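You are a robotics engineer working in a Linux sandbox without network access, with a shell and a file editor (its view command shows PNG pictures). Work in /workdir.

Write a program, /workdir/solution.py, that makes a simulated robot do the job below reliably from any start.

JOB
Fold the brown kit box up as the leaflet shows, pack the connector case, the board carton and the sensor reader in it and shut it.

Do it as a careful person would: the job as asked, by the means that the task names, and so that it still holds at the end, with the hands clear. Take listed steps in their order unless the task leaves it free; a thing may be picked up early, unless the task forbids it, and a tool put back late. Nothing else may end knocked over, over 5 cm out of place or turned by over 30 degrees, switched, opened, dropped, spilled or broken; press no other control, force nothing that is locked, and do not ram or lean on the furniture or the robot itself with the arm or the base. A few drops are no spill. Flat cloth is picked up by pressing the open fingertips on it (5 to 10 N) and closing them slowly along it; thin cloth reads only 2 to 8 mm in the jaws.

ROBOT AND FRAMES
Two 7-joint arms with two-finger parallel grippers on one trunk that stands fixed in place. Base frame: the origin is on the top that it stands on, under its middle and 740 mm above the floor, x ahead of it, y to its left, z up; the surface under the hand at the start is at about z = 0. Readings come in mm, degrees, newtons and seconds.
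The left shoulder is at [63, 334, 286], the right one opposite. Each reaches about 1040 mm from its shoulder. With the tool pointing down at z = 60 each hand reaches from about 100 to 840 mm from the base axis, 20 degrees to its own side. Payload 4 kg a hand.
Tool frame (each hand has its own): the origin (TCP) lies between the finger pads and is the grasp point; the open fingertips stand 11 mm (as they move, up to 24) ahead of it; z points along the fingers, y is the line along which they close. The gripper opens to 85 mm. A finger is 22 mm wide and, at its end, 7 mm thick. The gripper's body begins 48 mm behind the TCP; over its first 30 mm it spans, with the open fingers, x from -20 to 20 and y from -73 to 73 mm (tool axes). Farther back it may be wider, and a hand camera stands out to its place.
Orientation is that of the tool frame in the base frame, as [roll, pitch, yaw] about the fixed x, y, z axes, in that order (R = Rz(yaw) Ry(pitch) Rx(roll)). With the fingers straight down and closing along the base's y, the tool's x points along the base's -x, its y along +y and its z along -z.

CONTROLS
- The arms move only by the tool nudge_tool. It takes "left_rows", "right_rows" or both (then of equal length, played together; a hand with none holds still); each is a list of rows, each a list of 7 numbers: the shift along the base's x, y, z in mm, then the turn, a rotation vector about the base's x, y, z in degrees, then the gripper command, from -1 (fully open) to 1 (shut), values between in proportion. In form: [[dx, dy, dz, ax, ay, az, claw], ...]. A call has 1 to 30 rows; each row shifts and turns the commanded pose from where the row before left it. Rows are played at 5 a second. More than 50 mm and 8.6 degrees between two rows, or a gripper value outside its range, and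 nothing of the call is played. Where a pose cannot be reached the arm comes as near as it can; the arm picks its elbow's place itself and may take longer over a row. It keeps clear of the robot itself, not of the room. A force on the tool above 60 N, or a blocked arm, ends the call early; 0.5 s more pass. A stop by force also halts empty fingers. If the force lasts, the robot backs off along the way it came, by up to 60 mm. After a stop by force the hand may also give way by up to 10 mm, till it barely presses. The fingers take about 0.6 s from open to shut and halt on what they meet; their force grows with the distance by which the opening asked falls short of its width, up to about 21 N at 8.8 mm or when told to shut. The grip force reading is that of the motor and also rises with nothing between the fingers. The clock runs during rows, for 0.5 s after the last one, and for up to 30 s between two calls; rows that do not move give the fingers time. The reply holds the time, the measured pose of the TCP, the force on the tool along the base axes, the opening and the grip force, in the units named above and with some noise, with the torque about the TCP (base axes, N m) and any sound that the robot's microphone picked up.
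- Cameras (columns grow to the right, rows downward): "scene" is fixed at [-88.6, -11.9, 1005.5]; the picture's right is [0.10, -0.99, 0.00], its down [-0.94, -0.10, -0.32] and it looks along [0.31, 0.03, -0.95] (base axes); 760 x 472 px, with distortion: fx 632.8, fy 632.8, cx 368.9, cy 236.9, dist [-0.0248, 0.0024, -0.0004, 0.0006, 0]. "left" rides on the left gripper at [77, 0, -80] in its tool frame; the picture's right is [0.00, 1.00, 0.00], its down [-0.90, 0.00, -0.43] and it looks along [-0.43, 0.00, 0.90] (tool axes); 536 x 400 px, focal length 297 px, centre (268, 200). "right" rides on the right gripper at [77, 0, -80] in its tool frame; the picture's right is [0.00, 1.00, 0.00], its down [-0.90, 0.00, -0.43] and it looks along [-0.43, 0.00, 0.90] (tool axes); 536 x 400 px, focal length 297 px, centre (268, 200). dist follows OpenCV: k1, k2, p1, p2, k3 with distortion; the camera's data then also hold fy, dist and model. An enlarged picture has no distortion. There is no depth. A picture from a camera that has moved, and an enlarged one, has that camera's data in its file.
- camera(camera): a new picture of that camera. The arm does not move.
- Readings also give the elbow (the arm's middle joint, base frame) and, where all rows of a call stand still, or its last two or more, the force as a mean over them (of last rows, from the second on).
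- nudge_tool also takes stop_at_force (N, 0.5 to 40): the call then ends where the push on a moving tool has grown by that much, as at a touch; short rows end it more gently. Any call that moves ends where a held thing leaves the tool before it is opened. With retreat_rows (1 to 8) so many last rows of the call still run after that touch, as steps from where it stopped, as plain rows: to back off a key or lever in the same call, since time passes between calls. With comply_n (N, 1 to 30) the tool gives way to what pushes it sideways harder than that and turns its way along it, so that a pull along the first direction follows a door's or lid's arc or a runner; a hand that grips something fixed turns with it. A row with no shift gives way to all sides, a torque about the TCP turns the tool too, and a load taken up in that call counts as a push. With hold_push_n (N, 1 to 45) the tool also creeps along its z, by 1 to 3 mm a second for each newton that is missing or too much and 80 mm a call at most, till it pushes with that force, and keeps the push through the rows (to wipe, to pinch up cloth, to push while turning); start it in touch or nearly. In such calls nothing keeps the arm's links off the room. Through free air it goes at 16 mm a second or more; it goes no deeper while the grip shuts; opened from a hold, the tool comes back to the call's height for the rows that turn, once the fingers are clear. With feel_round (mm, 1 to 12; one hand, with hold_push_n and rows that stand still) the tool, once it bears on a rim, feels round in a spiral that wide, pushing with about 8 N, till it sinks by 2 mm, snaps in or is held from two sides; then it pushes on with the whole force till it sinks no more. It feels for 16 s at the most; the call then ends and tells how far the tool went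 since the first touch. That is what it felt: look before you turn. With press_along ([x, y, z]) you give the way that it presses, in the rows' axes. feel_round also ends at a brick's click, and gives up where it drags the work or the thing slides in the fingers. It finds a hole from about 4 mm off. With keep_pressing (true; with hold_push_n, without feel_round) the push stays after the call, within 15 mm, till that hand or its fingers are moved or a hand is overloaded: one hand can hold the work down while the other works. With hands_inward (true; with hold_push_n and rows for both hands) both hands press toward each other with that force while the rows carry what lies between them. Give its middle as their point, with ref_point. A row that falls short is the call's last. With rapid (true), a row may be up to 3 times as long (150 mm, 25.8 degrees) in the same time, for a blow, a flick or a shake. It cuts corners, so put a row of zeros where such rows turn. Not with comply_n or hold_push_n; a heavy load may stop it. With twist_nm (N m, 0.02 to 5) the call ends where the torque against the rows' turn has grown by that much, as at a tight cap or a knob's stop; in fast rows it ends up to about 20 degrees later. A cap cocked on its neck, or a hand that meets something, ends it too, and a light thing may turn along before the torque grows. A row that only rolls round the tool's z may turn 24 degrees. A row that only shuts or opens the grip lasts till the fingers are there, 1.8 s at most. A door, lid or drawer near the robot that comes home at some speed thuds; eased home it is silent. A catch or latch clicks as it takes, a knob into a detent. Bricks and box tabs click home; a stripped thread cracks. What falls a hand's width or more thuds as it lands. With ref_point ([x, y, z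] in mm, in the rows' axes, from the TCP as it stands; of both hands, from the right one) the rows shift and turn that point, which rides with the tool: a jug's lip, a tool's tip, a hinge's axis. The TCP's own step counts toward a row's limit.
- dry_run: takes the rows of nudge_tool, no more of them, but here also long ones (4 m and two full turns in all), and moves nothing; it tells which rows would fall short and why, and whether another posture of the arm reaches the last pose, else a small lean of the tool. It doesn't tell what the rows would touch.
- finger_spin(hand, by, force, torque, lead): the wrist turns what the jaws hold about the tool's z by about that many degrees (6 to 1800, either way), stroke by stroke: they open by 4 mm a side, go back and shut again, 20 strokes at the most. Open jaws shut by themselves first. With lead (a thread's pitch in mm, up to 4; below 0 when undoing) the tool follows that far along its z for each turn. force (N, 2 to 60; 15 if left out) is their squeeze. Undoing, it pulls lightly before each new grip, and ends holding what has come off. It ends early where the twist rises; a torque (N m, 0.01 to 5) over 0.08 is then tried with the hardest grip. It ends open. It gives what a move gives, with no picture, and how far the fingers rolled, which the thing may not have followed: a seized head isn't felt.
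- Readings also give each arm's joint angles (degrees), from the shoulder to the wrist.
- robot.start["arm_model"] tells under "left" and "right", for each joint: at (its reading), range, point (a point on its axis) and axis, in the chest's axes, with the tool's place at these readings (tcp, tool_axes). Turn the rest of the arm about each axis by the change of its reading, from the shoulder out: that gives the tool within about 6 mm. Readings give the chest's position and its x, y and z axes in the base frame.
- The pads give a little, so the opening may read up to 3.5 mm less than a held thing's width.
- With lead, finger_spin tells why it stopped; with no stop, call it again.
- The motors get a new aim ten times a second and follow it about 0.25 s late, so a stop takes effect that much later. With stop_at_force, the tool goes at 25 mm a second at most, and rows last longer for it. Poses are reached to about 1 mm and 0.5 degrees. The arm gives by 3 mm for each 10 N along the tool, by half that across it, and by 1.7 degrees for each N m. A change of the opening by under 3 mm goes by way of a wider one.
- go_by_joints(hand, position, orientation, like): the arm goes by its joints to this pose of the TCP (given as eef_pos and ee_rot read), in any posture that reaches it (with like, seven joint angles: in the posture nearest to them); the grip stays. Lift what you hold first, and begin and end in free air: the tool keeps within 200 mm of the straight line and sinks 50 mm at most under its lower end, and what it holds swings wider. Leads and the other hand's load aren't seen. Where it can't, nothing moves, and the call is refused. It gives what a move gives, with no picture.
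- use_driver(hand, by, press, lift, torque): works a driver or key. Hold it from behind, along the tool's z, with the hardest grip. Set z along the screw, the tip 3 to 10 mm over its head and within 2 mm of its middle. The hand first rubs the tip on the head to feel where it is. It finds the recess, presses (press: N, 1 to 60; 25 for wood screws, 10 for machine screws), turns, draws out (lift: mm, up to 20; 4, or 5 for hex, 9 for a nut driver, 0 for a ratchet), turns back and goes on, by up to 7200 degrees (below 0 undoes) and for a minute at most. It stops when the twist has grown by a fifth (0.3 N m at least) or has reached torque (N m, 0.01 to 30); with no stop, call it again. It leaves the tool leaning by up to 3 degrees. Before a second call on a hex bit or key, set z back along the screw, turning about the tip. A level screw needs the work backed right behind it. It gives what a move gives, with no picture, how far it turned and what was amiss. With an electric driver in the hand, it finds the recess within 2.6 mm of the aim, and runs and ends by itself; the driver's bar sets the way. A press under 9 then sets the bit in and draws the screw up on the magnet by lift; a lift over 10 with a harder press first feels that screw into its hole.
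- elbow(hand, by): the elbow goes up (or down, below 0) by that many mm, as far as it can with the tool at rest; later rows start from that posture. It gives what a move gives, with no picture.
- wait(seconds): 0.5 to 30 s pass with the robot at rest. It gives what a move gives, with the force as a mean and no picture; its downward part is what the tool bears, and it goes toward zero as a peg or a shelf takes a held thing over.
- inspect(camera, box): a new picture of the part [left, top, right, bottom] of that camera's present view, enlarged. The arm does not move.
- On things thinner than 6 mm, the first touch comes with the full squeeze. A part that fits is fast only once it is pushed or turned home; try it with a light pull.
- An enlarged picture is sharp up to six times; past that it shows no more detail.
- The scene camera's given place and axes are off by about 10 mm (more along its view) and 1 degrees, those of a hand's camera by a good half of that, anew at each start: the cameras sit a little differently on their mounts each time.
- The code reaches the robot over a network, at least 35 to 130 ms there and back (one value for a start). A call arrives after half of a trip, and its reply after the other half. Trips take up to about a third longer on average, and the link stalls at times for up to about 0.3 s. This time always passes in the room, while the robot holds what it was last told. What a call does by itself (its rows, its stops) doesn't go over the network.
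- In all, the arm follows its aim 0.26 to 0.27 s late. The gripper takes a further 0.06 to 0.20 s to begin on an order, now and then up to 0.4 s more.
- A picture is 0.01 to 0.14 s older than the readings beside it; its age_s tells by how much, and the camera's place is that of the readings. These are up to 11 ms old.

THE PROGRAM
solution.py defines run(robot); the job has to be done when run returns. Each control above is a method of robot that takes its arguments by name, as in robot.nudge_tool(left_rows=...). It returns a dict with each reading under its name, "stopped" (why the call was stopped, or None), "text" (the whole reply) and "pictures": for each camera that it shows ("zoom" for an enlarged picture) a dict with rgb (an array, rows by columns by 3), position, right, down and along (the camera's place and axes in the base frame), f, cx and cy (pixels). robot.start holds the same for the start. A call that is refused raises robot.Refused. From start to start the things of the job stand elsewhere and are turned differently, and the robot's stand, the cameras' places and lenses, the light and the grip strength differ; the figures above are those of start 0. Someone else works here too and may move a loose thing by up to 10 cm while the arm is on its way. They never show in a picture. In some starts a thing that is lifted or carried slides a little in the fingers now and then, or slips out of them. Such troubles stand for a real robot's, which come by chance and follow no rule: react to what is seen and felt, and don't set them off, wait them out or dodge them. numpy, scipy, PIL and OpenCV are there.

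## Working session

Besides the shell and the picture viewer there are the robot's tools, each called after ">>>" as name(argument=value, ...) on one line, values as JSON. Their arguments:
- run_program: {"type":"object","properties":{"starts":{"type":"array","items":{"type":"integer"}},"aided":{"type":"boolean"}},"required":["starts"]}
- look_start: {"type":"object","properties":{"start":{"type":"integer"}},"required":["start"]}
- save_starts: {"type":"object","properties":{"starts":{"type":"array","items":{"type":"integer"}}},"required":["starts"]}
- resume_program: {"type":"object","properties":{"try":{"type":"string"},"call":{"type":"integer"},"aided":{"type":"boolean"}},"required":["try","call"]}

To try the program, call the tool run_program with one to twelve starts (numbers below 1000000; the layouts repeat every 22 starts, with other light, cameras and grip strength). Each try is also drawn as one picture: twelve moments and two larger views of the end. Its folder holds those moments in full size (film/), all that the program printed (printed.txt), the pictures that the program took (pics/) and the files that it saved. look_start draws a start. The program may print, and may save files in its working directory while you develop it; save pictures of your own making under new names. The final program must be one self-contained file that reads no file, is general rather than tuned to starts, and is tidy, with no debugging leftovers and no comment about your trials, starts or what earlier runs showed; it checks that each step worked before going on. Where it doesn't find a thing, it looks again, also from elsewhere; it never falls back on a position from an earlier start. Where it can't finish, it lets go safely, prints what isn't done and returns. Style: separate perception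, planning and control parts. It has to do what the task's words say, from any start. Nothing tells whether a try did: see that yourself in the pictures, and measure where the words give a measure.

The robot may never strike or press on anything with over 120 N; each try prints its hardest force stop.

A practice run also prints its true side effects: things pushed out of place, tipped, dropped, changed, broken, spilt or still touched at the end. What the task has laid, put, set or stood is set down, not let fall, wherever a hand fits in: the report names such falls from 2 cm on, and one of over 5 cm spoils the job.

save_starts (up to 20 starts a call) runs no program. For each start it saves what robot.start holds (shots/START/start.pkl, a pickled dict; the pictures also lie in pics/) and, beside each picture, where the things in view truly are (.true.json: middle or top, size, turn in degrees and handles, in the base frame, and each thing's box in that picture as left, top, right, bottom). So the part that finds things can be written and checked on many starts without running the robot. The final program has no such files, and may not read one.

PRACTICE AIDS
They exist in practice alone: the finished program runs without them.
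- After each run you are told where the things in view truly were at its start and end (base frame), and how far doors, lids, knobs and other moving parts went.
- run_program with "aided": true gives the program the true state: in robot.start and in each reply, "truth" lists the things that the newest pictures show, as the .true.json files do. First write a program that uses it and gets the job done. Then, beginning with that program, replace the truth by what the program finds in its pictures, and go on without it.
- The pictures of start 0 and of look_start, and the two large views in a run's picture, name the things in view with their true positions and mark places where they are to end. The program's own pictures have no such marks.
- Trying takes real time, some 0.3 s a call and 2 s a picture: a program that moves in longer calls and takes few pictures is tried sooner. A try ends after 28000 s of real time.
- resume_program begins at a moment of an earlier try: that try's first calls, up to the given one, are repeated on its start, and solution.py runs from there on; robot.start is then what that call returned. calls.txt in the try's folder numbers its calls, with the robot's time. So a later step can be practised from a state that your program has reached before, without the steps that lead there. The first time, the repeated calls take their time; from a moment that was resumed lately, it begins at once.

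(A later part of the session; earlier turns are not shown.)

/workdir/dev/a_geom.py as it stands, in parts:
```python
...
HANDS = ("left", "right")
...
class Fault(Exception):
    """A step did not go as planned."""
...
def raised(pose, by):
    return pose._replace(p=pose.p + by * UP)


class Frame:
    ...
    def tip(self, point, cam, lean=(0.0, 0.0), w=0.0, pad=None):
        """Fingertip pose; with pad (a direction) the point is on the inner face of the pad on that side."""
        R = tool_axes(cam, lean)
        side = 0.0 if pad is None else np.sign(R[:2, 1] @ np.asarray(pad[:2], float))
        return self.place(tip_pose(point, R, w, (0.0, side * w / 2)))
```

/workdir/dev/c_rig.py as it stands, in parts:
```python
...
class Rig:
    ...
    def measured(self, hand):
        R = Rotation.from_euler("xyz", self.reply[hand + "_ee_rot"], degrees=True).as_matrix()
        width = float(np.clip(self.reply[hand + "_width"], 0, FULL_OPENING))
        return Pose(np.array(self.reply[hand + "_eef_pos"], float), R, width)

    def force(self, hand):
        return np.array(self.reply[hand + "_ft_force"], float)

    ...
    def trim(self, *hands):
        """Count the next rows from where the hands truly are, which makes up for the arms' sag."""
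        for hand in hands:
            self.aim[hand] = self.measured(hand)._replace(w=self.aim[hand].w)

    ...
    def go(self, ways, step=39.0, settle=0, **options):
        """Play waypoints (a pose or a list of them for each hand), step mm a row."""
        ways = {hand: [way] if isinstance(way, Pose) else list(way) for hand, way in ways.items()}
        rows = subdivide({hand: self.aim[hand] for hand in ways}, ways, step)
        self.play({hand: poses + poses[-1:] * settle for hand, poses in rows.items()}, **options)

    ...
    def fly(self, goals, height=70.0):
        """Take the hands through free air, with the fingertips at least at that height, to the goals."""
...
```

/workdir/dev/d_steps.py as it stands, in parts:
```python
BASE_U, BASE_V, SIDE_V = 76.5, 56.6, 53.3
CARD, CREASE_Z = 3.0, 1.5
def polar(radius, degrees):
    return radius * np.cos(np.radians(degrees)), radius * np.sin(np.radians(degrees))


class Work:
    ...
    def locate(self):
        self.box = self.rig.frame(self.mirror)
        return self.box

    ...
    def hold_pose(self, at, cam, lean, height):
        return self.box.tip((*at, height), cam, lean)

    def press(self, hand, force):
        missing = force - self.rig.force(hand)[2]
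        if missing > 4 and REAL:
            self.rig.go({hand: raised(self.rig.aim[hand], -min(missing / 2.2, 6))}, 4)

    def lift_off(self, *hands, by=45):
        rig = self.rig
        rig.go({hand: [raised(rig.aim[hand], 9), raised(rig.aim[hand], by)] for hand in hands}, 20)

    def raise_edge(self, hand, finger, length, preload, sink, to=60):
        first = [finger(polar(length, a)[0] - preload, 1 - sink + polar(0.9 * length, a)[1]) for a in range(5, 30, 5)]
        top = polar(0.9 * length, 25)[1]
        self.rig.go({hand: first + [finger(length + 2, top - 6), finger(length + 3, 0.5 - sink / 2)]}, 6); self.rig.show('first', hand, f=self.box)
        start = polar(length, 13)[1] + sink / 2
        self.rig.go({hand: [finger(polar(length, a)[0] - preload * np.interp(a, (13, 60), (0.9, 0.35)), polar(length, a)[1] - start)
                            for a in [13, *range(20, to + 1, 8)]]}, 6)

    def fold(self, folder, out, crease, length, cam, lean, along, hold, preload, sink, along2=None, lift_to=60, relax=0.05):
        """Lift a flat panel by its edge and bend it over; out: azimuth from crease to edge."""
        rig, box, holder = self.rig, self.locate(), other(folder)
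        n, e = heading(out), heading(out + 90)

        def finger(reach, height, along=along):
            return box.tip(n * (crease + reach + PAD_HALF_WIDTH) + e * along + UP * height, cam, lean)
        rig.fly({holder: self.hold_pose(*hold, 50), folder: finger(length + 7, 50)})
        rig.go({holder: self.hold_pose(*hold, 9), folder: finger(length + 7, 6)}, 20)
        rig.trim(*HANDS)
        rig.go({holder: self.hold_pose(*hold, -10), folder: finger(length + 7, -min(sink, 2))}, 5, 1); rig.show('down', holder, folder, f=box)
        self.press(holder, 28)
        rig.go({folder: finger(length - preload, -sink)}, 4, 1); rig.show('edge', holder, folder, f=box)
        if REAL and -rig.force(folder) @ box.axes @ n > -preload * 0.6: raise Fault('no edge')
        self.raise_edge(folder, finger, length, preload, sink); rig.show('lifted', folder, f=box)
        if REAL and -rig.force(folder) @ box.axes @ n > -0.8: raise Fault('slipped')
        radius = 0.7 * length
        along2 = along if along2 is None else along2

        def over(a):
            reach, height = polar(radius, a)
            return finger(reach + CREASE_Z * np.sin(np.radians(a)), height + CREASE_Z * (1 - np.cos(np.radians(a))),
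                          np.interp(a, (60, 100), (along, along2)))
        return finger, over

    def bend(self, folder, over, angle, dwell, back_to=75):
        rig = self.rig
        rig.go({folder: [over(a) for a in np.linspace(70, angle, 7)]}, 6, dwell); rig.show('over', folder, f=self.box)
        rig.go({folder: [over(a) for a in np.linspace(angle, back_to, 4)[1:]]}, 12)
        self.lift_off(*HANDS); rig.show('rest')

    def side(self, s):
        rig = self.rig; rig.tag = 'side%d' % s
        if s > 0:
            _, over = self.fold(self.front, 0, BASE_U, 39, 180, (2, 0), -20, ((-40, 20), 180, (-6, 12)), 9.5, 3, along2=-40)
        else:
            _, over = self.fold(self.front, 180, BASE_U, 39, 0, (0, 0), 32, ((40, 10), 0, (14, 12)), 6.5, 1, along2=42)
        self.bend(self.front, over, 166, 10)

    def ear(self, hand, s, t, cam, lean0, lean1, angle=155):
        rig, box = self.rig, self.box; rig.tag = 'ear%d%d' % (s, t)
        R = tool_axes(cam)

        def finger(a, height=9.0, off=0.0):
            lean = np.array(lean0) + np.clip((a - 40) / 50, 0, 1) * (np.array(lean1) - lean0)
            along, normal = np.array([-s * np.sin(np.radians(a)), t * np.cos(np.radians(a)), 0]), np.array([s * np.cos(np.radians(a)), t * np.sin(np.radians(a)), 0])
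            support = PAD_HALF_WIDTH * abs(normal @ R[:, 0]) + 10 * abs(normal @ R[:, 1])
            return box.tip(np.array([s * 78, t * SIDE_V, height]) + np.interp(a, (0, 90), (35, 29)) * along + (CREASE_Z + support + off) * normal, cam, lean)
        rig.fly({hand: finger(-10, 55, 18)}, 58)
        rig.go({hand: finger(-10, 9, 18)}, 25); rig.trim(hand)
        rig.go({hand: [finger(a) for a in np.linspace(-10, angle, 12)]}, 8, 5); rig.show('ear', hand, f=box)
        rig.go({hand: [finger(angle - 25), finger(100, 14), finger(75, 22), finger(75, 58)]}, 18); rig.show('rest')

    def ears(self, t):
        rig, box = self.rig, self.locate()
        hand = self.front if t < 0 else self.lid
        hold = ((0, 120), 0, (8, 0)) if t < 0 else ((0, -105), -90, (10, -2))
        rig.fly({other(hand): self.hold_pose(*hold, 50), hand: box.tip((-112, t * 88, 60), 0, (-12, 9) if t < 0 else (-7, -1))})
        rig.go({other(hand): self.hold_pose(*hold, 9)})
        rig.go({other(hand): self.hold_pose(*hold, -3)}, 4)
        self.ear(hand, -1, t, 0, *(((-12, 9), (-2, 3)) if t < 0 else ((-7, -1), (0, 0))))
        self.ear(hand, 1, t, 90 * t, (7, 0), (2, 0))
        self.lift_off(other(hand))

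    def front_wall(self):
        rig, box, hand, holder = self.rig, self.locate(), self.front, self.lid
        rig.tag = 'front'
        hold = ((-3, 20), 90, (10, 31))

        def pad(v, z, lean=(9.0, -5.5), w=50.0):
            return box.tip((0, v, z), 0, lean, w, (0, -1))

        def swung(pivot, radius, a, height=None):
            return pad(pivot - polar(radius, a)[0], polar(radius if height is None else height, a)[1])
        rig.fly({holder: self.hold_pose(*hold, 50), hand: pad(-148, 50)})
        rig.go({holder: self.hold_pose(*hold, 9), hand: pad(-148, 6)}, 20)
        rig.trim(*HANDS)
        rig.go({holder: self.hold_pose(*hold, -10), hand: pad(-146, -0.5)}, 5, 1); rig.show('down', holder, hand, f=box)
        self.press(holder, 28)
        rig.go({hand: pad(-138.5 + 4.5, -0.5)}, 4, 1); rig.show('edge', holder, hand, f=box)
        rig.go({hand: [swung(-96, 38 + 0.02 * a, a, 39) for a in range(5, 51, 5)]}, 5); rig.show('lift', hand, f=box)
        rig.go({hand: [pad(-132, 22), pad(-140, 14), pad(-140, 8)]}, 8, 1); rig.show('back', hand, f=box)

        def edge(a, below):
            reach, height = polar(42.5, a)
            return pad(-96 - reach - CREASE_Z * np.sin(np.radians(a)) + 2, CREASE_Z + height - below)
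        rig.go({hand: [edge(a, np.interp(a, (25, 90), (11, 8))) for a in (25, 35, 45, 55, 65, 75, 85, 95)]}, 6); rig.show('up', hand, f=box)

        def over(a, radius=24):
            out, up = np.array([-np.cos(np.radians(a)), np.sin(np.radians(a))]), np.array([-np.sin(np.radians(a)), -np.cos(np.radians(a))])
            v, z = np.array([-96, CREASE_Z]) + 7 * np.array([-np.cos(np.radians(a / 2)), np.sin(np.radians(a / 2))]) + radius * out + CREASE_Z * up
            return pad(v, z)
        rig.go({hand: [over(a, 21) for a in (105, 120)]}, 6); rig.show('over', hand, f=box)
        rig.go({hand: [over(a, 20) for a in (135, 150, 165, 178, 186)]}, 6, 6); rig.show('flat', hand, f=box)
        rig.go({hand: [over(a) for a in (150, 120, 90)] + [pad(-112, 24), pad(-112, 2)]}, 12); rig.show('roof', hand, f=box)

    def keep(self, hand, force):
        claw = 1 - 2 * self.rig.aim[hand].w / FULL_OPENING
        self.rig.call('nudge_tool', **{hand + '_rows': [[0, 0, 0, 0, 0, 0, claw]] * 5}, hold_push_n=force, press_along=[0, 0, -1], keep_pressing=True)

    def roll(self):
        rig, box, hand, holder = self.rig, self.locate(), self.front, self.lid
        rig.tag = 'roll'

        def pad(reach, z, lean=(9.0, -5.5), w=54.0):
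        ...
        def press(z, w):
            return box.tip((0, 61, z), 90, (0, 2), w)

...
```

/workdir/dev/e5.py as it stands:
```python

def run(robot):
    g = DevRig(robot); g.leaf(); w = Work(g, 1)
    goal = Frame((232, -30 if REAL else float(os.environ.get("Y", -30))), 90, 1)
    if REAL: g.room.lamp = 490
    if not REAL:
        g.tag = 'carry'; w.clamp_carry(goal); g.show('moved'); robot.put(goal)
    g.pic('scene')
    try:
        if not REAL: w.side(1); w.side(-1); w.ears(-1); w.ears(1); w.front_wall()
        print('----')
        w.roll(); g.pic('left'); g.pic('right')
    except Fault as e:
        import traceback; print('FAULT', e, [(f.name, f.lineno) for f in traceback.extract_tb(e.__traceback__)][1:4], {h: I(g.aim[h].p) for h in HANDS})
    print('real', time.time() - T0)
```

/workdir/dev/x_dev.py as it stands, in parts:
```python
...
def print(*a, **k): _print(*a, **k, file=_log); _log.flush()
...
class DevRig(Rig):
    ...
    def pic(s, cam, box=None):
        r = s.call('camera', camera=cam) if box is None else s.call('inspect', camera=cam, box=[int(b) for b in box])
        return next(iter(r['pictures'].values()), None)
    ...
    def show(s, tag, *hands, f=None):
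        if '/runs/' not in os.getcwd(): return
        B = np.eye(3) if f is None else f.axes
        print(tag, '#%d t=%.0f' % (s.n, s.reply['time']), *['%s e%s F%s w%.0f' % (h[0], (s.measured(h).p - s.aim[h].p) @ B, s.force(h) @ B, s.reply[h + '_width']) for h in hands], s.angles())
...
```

```bash
cd /workdir
python3 - <<'E'
s=open('dev/d_steps.py').read()
# bend with closed-loop press
i=s.index("    def bend(self"); j=s.index("    def side(self")
s=s[:i]+'''    def bend(self, folder, over, angle, dwell, back_to=65):
        rig = self.rig
        rig.go({folder: [over(a) for a in np.linspace(70, angle, 7)]}, 6); rig.show('over', folder, f=self.box)
        target = rig.aim[folder].p[2]
        for _ in range(3):
            high = rig.measured(folder).p[2] - target
            if high < 1 or rig.force(folder)[2] > 35: break
            rig.go({folder: raised(rig.aim[folder], -min(1.3 * high, 7))}, 4); rig.show('over', folder, f=self.box)
        rig.go({folder: [rig.aim[folder]] * dwell + [over(a) for a in np.linspace(angle, back_to, 6)[1:]]}, 12)
        self.lift_off(*HANDS); rig.show('rest')

'''+s[j:]
s=s.replace("self.bend(self.front, over, 166, 10)","self.bend(self.front, over, 164, 5)").replace("radius = 0.7 * length","radius = 0.76 * length")
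s=s.replace("rig.fly({hand: finger(-10, 55, 18)}, 58)\n        rig.go({hand: finger(-10, 9, 18)}, 25); rig.trim(hand)\n        rig.go({hand: [finger(a) for a in np.linspace(-10, angle, 12)]}, 8, 5)",
 "rig.fly({hand: finger(-15, 55, 18)}, 58)\n        rig.go({hand: finger(-15, 9, 18)}, 25); rig.trim(hand)\n        rig.go({hand: [finger(a) for a in np.linspace(-15, 40, 5)]}, 8); rig.show('ear', hand, f=box)\n        rig.go({hand: [finger(a) for a in np.linspace(40, angle, 8)[1:]]}, 8, 3)")
s=s.replace("[finger(angle - 25), finger(100, 14), finger(75, 22), finger(75, 58)]","[finger(angle - 25), finger(95), finger(60, 10), finger(60, 58)]")
s=s.replace("(((-12, 9), (-2, 3)) if t < 0 else ((-7, -1), (0, 0)))","(((-12, 9), (7, 3)) if t < 0 else ((-7, -1), (6, 0)))").replace("(7, 0), (2, 0))","(7, 0), (-6, 0))")
s=s.replace("self.hold_pose(*hold, -3)}, 4)","self.hold_pose(*hold, -7)}, 4)")
i=s.index("    def front_wall(self):")
s=s[:i]+'''    def front_wall(self):
        rig, box, hand, holder = self.rig, self.locate(), self.front, self.lid
        rig.tag = 'front'
        hold = ((-3, 20), 90, (10, 31))

        def pad(v, z, lean=(9.0, -5.0), w=54.0):
            return box.tip((0, v, z), 0, lean, w, (0, -1))

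        def inner(reach, height):
            return pad(-96 - reach, height)
        rig.fly({holder: self.hold_pose(*hold, 50), hand: inner(52, 50)})
        rig.go({holder: self.hold_pose(*hold, 9), hand: inner(52, 6)}, 20)
        rig.trim(*HANDS)
        rig.go({holder: self.hold_pose(*hold, -10), hand: inner(50, -0.5)}, 5, 1); rig.show('down', holder, hand, f=box)
        self.press(holder, 28)
        rig.go({hand: inner(42.5 - 4.5, -0.5)}, 4, 1); rig.show('edge', hand, f=box)
        self.raise_edge(hand, inner, 42.5, 4.5, 0.5); rig.show('lifted', hand, f=box)

        def over(a):
            reach, height = polar(np.interp(a, (60, 160), (33, 27)), a)
            return inner(reach + CREASE_Z * np.sin(np.radians(a)), height + CREASE_Z * (1 - np.cos(np.radians(a))))
        rig.go({hand: [over(a) for a in (75, 90, 105, 120)]}, 6); rig.show('over', hand, f=box)
        rig.go({hand: [over(a) for a in (135, 150, 168)]}, 6, 5); rig.show('flat', hand, f=box)
        rig.go({hand: [over(a) for a in (140, 110, 80)] + [pad(-112, 24), pad(-110, 2)]}, 12); rig.show('roof', hand, f=box)

    def roll(self):
        rig, box, hand, holder = self.rig, self.locate(), self.front, self.lid
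        rig.tag = 'roll'

        def jaws(v, z, w=54, lean=5.0):
            """v: the outer pad's face"""
            return box.tip((0, v, z), 0, (9, -lean), w, (0, -1))

        def pad(reach, z):
            return jaws(-BASE_V - reach, z)

        def wall(a):
            reach, height = polar(33, a)
            return jaws(-BASE_V - reach - CREASE_Z, height - 1, 54, np.interp(a, (60, 90), (8, 21)))
        rig.go({hand: [pad(50, 0), pad(41 - 5, -0.5)]}, 4, 1); rig.show('edge', holder, hand, f=box)
        self.raise_edge(hand, pad, 41, 5, 0.5); rig.show('lifted', hand, f=box)
        rig.go({hand: [wall(a) for a in (70, 80, 90, 98)]}, 6, 1); rig.show('wall', holder, hand, f=box); rig.pic(hand)
        for ways in ([(-54, 32, 30, 23)], [(-55, 28, 30, 14), (-56, 25, 26, 7)],
                     [(-56.5, 21, 21, 3), (-56.5, 17, 16, 0)], [(-56.5, 15, 10, 0)], [(-53, 15, 0, 0)], [(-53, 9, 0, 0)]):
            try:
                rig.go({hand: [jaws(*way) for way in ways]}, 5, 2)
            except Fault as e: print(e)
            rig.show('shut', holder, hand, f=box)
            if ways[-1][1] in (32, 17, 9): rig.pic(hand)
            if abs(rig.force(hand)[2]) > 25 and ways[-1][1] > 10: raise Fault('jam')
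        rig.go({hand: box.tip((0, -53, 15), 0, (9, 0), 40)}, 5, 3); rig.show('open', hand, f=box)
        self.lift_off(*HANDS, by=70); rig.show('rest')
'''
open('dev/d_steps.py','w').write(s)
s=open('dev/e5.py').read()
s=s.replace("""        if not REAL: w.side(1); w.side(-1); w.ears(-1); w.ears(1); w.front_wall()
        print('----')
""","""        print('----')
        w.side(1); w.side(-1); w.ears(-1); w.ears(1); HIDE.update(['lbe','rbe']); w.front_wall()
""")
open('dev/e5.py','w').write(s)
E
./mk.sh a_geom.py b_arm.py c_rig.py x_dev.py d_steps.py e5.py; python3 fake.py 6 | sed -n '/----/,$p' | grep -v swing | cut -c1-200
```

```text
----
  !side1 #16 clear 9 slack 8 | l 72 35 3 137 3 -5 107 | r 41 40 -1 111 -2 30 140 left-post row3 3 6
  !side1 #22 clear 10 slack 9 | l 72 27 3 135 3 5 107 | r 44 29 0 113 -2 39 138 left-post row0 3 6
  !side-1 #28 clear 9 slack 6 | l 37 40 -9 114 -25 30 -22 | r 82 30 0 139 0 10 -81 right-post row2 9 6
  !side-1 #29 clear 9 slack 6 | l 37 43 -10 115 -26 27 -21 | r 82 32 0 139 0 9 -81 right-post row0 9 6
  !ear-1-1 #40 clear 10 slack 6 | r 101 32 10 139 19 20 -110 right-post row1 23 13
  !ear-11 #57 clear 6 slack 9 | l 92 31 6 136 15 14 -101 left-post row1 2 6
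  !ear-11 #58 clear 10 slack 8 | l 82 31 6 137 18 13 -95 left-post row0 2 6
  !front #73 clear 0 slack 6 | l 4 52 -47 137 -28 -9 -96 | r 31 32 -4 139 -28 16 -7 right-leaf/lamp row2
  !front #74 clear -3 slack 6 | l 4 56 -47 137 -26 -13 -95 | r 30 33 -5 139 -29 14 -6 right-leaf/lamp row3
  !front #75 clear 0 slack 6 | r 33 33 -4 138 -29 15 -8 right-leaf/lamp row0
  !front #76 clear 1 slack 6 | r 32 33 -4 139 -29 15 -7 right-leaf/lamp row9
  !front #77 clear 4 slack 7 | r 40 28 1 135 -27 23 -14 right-leaf/lamp row0
  !roll #84 clear -62 slack 7 | r 14 32 -27 138 -47 11 10 right-leaf/lamp row3
  !roll #86 clear -93 slack 5 | r 5 34 -34 140 -48 8 15 right-leaf/lamp row2
  !roll #88 clear -41 slack 7 | r 46 29 3 131 -32 24 -14 right-leaf/lamp row0
real 4.215460777282715
sim time 182
```

```bash
cd /workdir && ls dev runs | head -80
```

```text
dev:
a_geom.py
b_arm.py
c_rig.py
d_steps.py
e5.py
x_dev.py

runs:
003_start8
004_start8
005_start8
006_start8
007_start8
008_start8
009_start8
010_start8
011_start8
012_start8
013_start8
014_start8
015_start8
016_start8
017_start7
018_start6
019_start6
020_start6
021_start6
022_start6
023_start6
024_start6
025_start6
026_start6
027_start6
028_start6
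029_start6
030_start6
```

```bash
cd /workdir && cat dev/a_geom.py dev/b_arm.py
```

```text
import itertools
from collections import namedtuple

import cv2
import numpy as np
from scipy.spatial.transform import Rotation

# --------------------------------------------------------------------------
# Geometry
# --------------------------------------------------------------------------

HANDS = ("left", "right")
UP = np.array([0.0, 0.0, 1.0])
PAD_HALF_WIDTH = 11.0
PAD_THICKNESS = 6.5
FULL_OPENING = 85.0

Pose = namedtuple("Pose", "p R w")  # TCP, tool axes, opening


class Fault(Exception):
    """A step did not go as planned."""


def unit(v):
    v = np.asarray(v, float)
    return v / np.linalg.norm(v)


def heading(degrees):
    a = np.radians(degrees)
    return np.array([np.cos(a), np.sin(a), 0.0])


def azimuth(v):
    return float(np.degrees(np.arctan2(v[1], v[0])))


def wrap(degrees, period=360.0):
    return (degrees + period / 2) % period - period / 2


def turn(rotation_vector):
    """Matrix of a rotation vector given in degrees."""
    return cv2.Rodrigues(np.radians(np.asarray(rotation_vector, float)))[0]


def turn_vector(R):
    return Rotation.from_matrix(R).as_rotvec(degrees=True)


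def other(hand):
    return "left" if hand == "right" else "right"


def tool_axes(cam, lean=(0.0, 0.0)):
    """Fingers down, camera side toward azimuth cam, wrist leaning by the vector lean (degrees)."""
    x = heading(cam)
    return turn([-lean[1], lean[0], 0.0]) @ np.column_stack([x, np.cross(-UP, x), -UP])


def cam_and_lean(R):
    """The inverse of tool_axes."""
    back = -R[:, 2]
    flat = np.hypot(back[0], back[1])
    lean = back[:2] * (np.degrees(np.arctan2(flat, back[2])) / max(flat, 1e-9))
    return azimuth(turn([lean[1], -lean[0], 0.0]) @ R[:, 0]), lean


def finger_length(opening):
    """How far the fingertips stand ahead of the TCP."""
    return float(np.interp(opening, [0, 10, 20, 30, 42, 55, 65, 75, 85],
                           [24, 24, 23.7, 23, 21.7, 19.6, 17.3, 14.5, 11]))


def tip_pose(point, R, w=0.0, offset=(0.0, 0.0)):
    """Pose with the fingertips' middle (plus offset in tool x, y) over point and their lowest corner at its height."""
    p = np.asarray(point, float) - R @ [offset[0], offset[1], finger_length(w)]
    drop = (PAD_HALF_WIDTH * abs(R[2, 0]) + (w / 2 + PAD_THICKNESS) * abs(R[2, 1])
            - finger_length(w) * R[2, 2])
    return Pose(np.array([p[0], p[1], point[2] + drop]), R, w)


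def raised(pose, by):
    return pose._replace(p=pose.p + by * UP)


class Frame:
    """Axes of the box: v runs toward the lid and u across; mirror = -1 makes them left-handed."""

    def __init__(self, centre, v_azimuth, mirror=1):
        self.centre = np.array([centre[0], centre[1], 0.0])
        self.v_azimuth, self.mirror = float(v_azimuth), mirror
        self.axes = np.column_stack([mirror * heading(v_azimuth - 90), heading(v_azimuth), UP])

    def world(self, points):
        return self.centre + np.asarray(points, float) @ self.axes.T

    def local(self, points):
        return (np.asarray(points, float) - self.centre) @ self.axes

    def place(self, pose):
        """A pose given in these axes, in the base frame."""
        return Pose(self.world(pose.p), self.axes @ pose.R * [1, self.mirror, 1], pose.w)

    def tip(self, point, cam, lean=(0.0, 0.0), w=0.0, pad=None):
        """Fingertip pose; with pad (a direction) the point is on the inner face of the pad on that side."""
        R = tool_axes(cam, lean)
        side = 0.0 if pad is None else np.sign(R[:2, 1] @ np.asarray(pad[:2], float))
        return self.place(tip_pose(point, R, w, (0.0, side * w / 2)))


# --------------------------------------------------------------------------
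# Planning: arm model and clearances
# --------------------------------------------------------------------------

def hand_spheres(w):
    """The gripper as spheres (x, y, z, radius) in the tool frame."""
    tip = finger_length(w)
    spheres = [(0, 0, -58, 22), (0, 0, -95, 42), (-22, 0, -105, 36), (77, 0, -92, 24), (52, 0, -108, 24)]
    for s in (-1, 1):
        spheres += [(0, s * (w / 2 + 3), tip - 11, 12), (0, s * (w / 2 + 5), tip - 28, 12),
                    (0, s * (w / 2 + 16), -22, 17), (0, s * (33 + 0.25 * w), -43, 20),
                    (0, s * (42 + 0.1 * w), -62, 21), (0, s * 25, -72, 23)]
    return np.array(spheres, float)


def chain(a, b, radius, count):
    return np.column_stack([np.linspace(a, b, count), np.full(count, float(radius))])


def gap(a, b):
    """Smallest distance between two sets of spheres."""
    distance = np.linalg.norm(a[:, None, :3] - b[None, :, :3], axis=2)
    return float((distance - a[:, 3:] - b[:, 3]).min())


class Arm:
    """Kinematics of one arm; like the controller, it follows the tool with the least joint motion."""

    def __init__(self, model, chest):
        self.q0 = np.array(model["at"], float)
        self.points = np.array(model["point"], float) + chest
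        self.axes = np.array([unit(a) for a in model["axis"]])
        self.tcp = np.array(model["tcp"], float) + chest
        self.tool = np.array(model["tool_axes"], float).T
        self.limits = np.array(model["range"], float)
        self.shoulder = self.points[1]
        self.column = chain(self.points[0] * [1, 1, 0], self.shoulder, 52, 7)

    def forward(self, q):
        R, t = np.eye(3), np.zeros(3)
        points, axes = np.empty((7, 3)), np.empty((7, 3))
        for i in range(7):
            points[i], axes[i] = R @ self.points[i] + t, R @ self.axes[i]
            step = turn(axes[i] * (q[i] - self.q0[i]))
            t, R = step @ (t - points[i]) + points[i], step @ R
        return R @ self.tcp + t, R @ self.tool, points, axes

    def follow(self, q, pose, rounds=10, mobility=1.0):
        """Joint angles at a pose near that of q, or None."""
        for _ in range(rounds):
            p, R, points, axes = self.forward(q)
            error = np.r_[pose.p - p, 300 * cv2.Rodrigues(pose.R @ R.T)[0][:, 0]]
            if np.abs(error).max() < 0.5:
                return q
            J = np.vstack([np.cross(axes, p - points).T, 300 * axes.T]) * mobility
            step = mobility * (J.T @ np.linalg.solve(J @ J.T + 25 * np.eye(6), error))
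            q = q + np.degrees(step * min(1.0, 0.4 / np.abs(step).max()))
        return None

    def posture(self, pose):
        """Joint angles at a pose with the elbow up, but swung clear of the lamp, or None."""
        wrist = pose.p - WRIST * pose.R[:, 2] - self.shoulder
        span, side = np.linalg.norm(wrist), self.axes[0, 2]
        if not 200 < span < UPPER_ARM + FOREARM - 5:
            return None
        inner = np.degrees(np.arccos((UPPER_ARM ** 2 + span ** 2 - FOREARM ** 2) / (2 * UPPER_ARM * span)))
        q2 = np.degrees(np.arccos(wrist[2] / span)) - inner
        q4 = np.degrees(np.arccos((span ** 2 - UPPER_ARM ** 2 - FOREARM ** 2) / (2 * UPPER_ARM * FOREARM)))
        cam, lean = cam_and_lean(pose.R)
        seed = np.array([side * azimuth(wrist), q2, 0, q4, 0, 180 - q2 - q4 + lean @ unit(wrist[:2]),
                         side * wrap(cam - azimuth(wrist))])
        q = self.follow(seed, pose, 30, np.array([1, 1, 0.6, 1, 1, 1, 2]))
        for _ in range(8):
            if q is None or self.forward(q)[2][3] @ LAMP_DIRECTION < LAMP_DISTANCE - 125:
                break
            q = self.follow(q + [0, 0, 7, 0, 0, 0, 0], pose, 30, np.array([1, 1, 0, 1, 1, 1, 2]))
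        return q

    def slack(self, q):
        """Degrees left to the nearest joint limit."""
        return float(np.minimum(q - self.limits[:, 0], self.limits[:, 1] - q).min())

    def spheres(self, q, w):
        p, R, points, _ = self.forward(q)
        hand = hand_spheres(w)
        hand[:, :3] = p + hand[:, :3] @ R.T
        return np.vstack([hand, chain(p - 135 * R[:, 2], points[5], 47, 6),
                          chain(points[5], points[3], 52, 7), chain(points[3], points[1], 55, 8)[:-2]])

    def ease(self, point, room=285.0):
        """The least lean (base axes) that keeps the wrist that far from the shoulder with the fingertips at point."""
        away = np.asarray(point, float)[:2] - self.shoulder[:2]
        return unit(away) * np.degrees(np.arcsin(np.clip((room - np.linalg.norm(away)) / 334, 0, 0.8)))

    def twist(self, pose):
        """The camera's azimuth, counted on from the arm's own so that it stays within the last joint's range."""
        arm = azimuth(pose.p - WRIST * pose.R[:, 2] - self.shoulder)
        return arm + wrap(cam_and_lean(pose.R)[0] - arm)


class Room:
    """What the arms have to keep clear of."""

    def __init__(self):
        self.post = np.vstack([chain([0, 0, 10], [0, 0, 70], 47, 3), chain([-10, 0, 92], [42, 0, 92], 30, 4),
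                               chain([0, 0, 120], [-70, 0, 800], 26, 22)])
        self.lamp = LAMP_DISTANCE
        self.leaflet = None  # a point on its foot line and the level direction away from the robot

    def clearance(self, spheres):
        above = spheres[:, 2] - LAMP_UNDERSIDE
        short = self.lamp - spheres[:, :3] @ LAMP_DIRECTION
        lamp = np.where(above > 0, short - LAMP_LEAN * above, np.hypot(np.maximum(short, 0), above))
        least = min(gap(spheres, self.post), (lamp - spheres[:, 3]).min())
        if self.leaflet is not None:
            foot, away = self.leaflet
            offset = spheres[:, :3] - foot
            normal = away * np.cos(LEAFLET_LEAN) - UP * np.sin(LEAFLET_LEAN)
            front = -offset @ normal
            beside = np.abs(offset @ np.cross(UP, away)) - LEAFLET_HALF_WIDTH
            least = min(least, float((np.maximum(front, beside) - spheres[:, 3]).min()))
        return least


LEAFLET_LEAN = np.radians(35.0)
LEAFLET_HALF_WIDTH = 215.0
LAMP_DIRECTION, LAMP_DISTANCE, LAMP_UNDERSIDE, LAMP_LEAN = heading(-42), 425.0, 455.0, 0.18
UPPER_ARM, FOREARM, WRIST = 421.0, 314.0, 310.0

TURNING_PLACES = [(270, 140), (200, 60), (330, 230)]  # for the left hand; mirrored for the right


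def own_clearance(arms, room, hand, body):
    """Distance of an arm from all that stands still."""
    return min(room.clearance(body), gap(body, arms[other(hand)].column), gap(body[:-13], arms[hand].column))


def route(arms, room, q, starts, goals, widths, height):
    """Joint moves (hand, pose, angles), one arm at a time, that take the hands to their goals with room to spare."""
    stops, detours, sweeps = {}, {}, {}
    for hand in HANDS:
        stops[hand, "start"] = starts[hand], q[hand]
        detours[hand] = [[]]
        goal = goals.get(hand, starts[hand])
        stops[hand, "goal"] = goal, arms[hand].posture(goal) if hand in goals else q[hand]
        for k, (x, y) in enumerate(TURNING_PLACES):
            place = np.array([x, y if hand == "left" else -y, height + 50])
            for name, pose in (("out", starts[hand]), ("in", goal)):
                via = Pose(place, tool_axes(cam_and_lean(pose.R)[0], arms[hand].ease(place)), pose.w)
                stops[hand, (name, k)] = via, arms[hand].posture(via)
            detours[hand] += [[("out", k)], [("in", k)], [("out", k), ("in", k)]]

    def sweep(hand, a, b):
        if (hand, a, b) not in sweeps:
            qa, qb = stops[hand, a][1], stops[hand, b][1]
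            if qa is None or qb is None or arms[hand].slack(qb) < 1 and b != "goal":
                sweeps[hand, a, b] = -np.inf, []
            else:
                count = int(np.abs((qb - qa) * [1, 1, 1, 1, 0.5, 0.7, 0.3]).max() / 4) + 2
                bodies = [arms[hand].spheres(angles, widths[hand]) for angles in np.linspace(qa, qb, count)]
                sweeps[hand, a, b] = min(min(own_clearance(arms, room, hand, body),
                                             (body[:, 2] - body[:, 3]).min() - height + 30) for body in bodies[1:]), bodies
        return sweeps[hand, a, b]

    plans = []
    for first in goals:
        second = other(first)
        for a, b in itertools.product(detours[first], detours[second] if second in goals else [[]]):
            a = [(first, name) for name in a + ["goal"]]
            b = [(second, name) for name in b + ["goal"]] if second in goals else []
            plans += [a + b] + ([a[:-1] + b + a[-1:]] if len(a) > 1 and b else [])
    best = -np.inf, None
    for plan in sorted(plans, key=len):
        at, score = {hand: "start" for hand in HANDS}, np.inf
        for hand, name in plan:
            own, bodies = sweep(hand, at[hand], name)
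            score = min(score, own)
            if score > best[0]:
                still = arms[other(hand)].spheres(stops[other(hand), at[other(hand)]][1], widths[other(hand)])
                score = min([score] + [gap(body, still) for body in bodies[1:]])
            if score <= best[0]:
                break
            at[hand] = name
        else:
            best = score + 1, plan
            if score > 6:
                break
    if best[0] < -3:
        raise Fault("no free way for the hands")
    return [(hand, *stops[hand, name]) for hand, name in best[1]]
```

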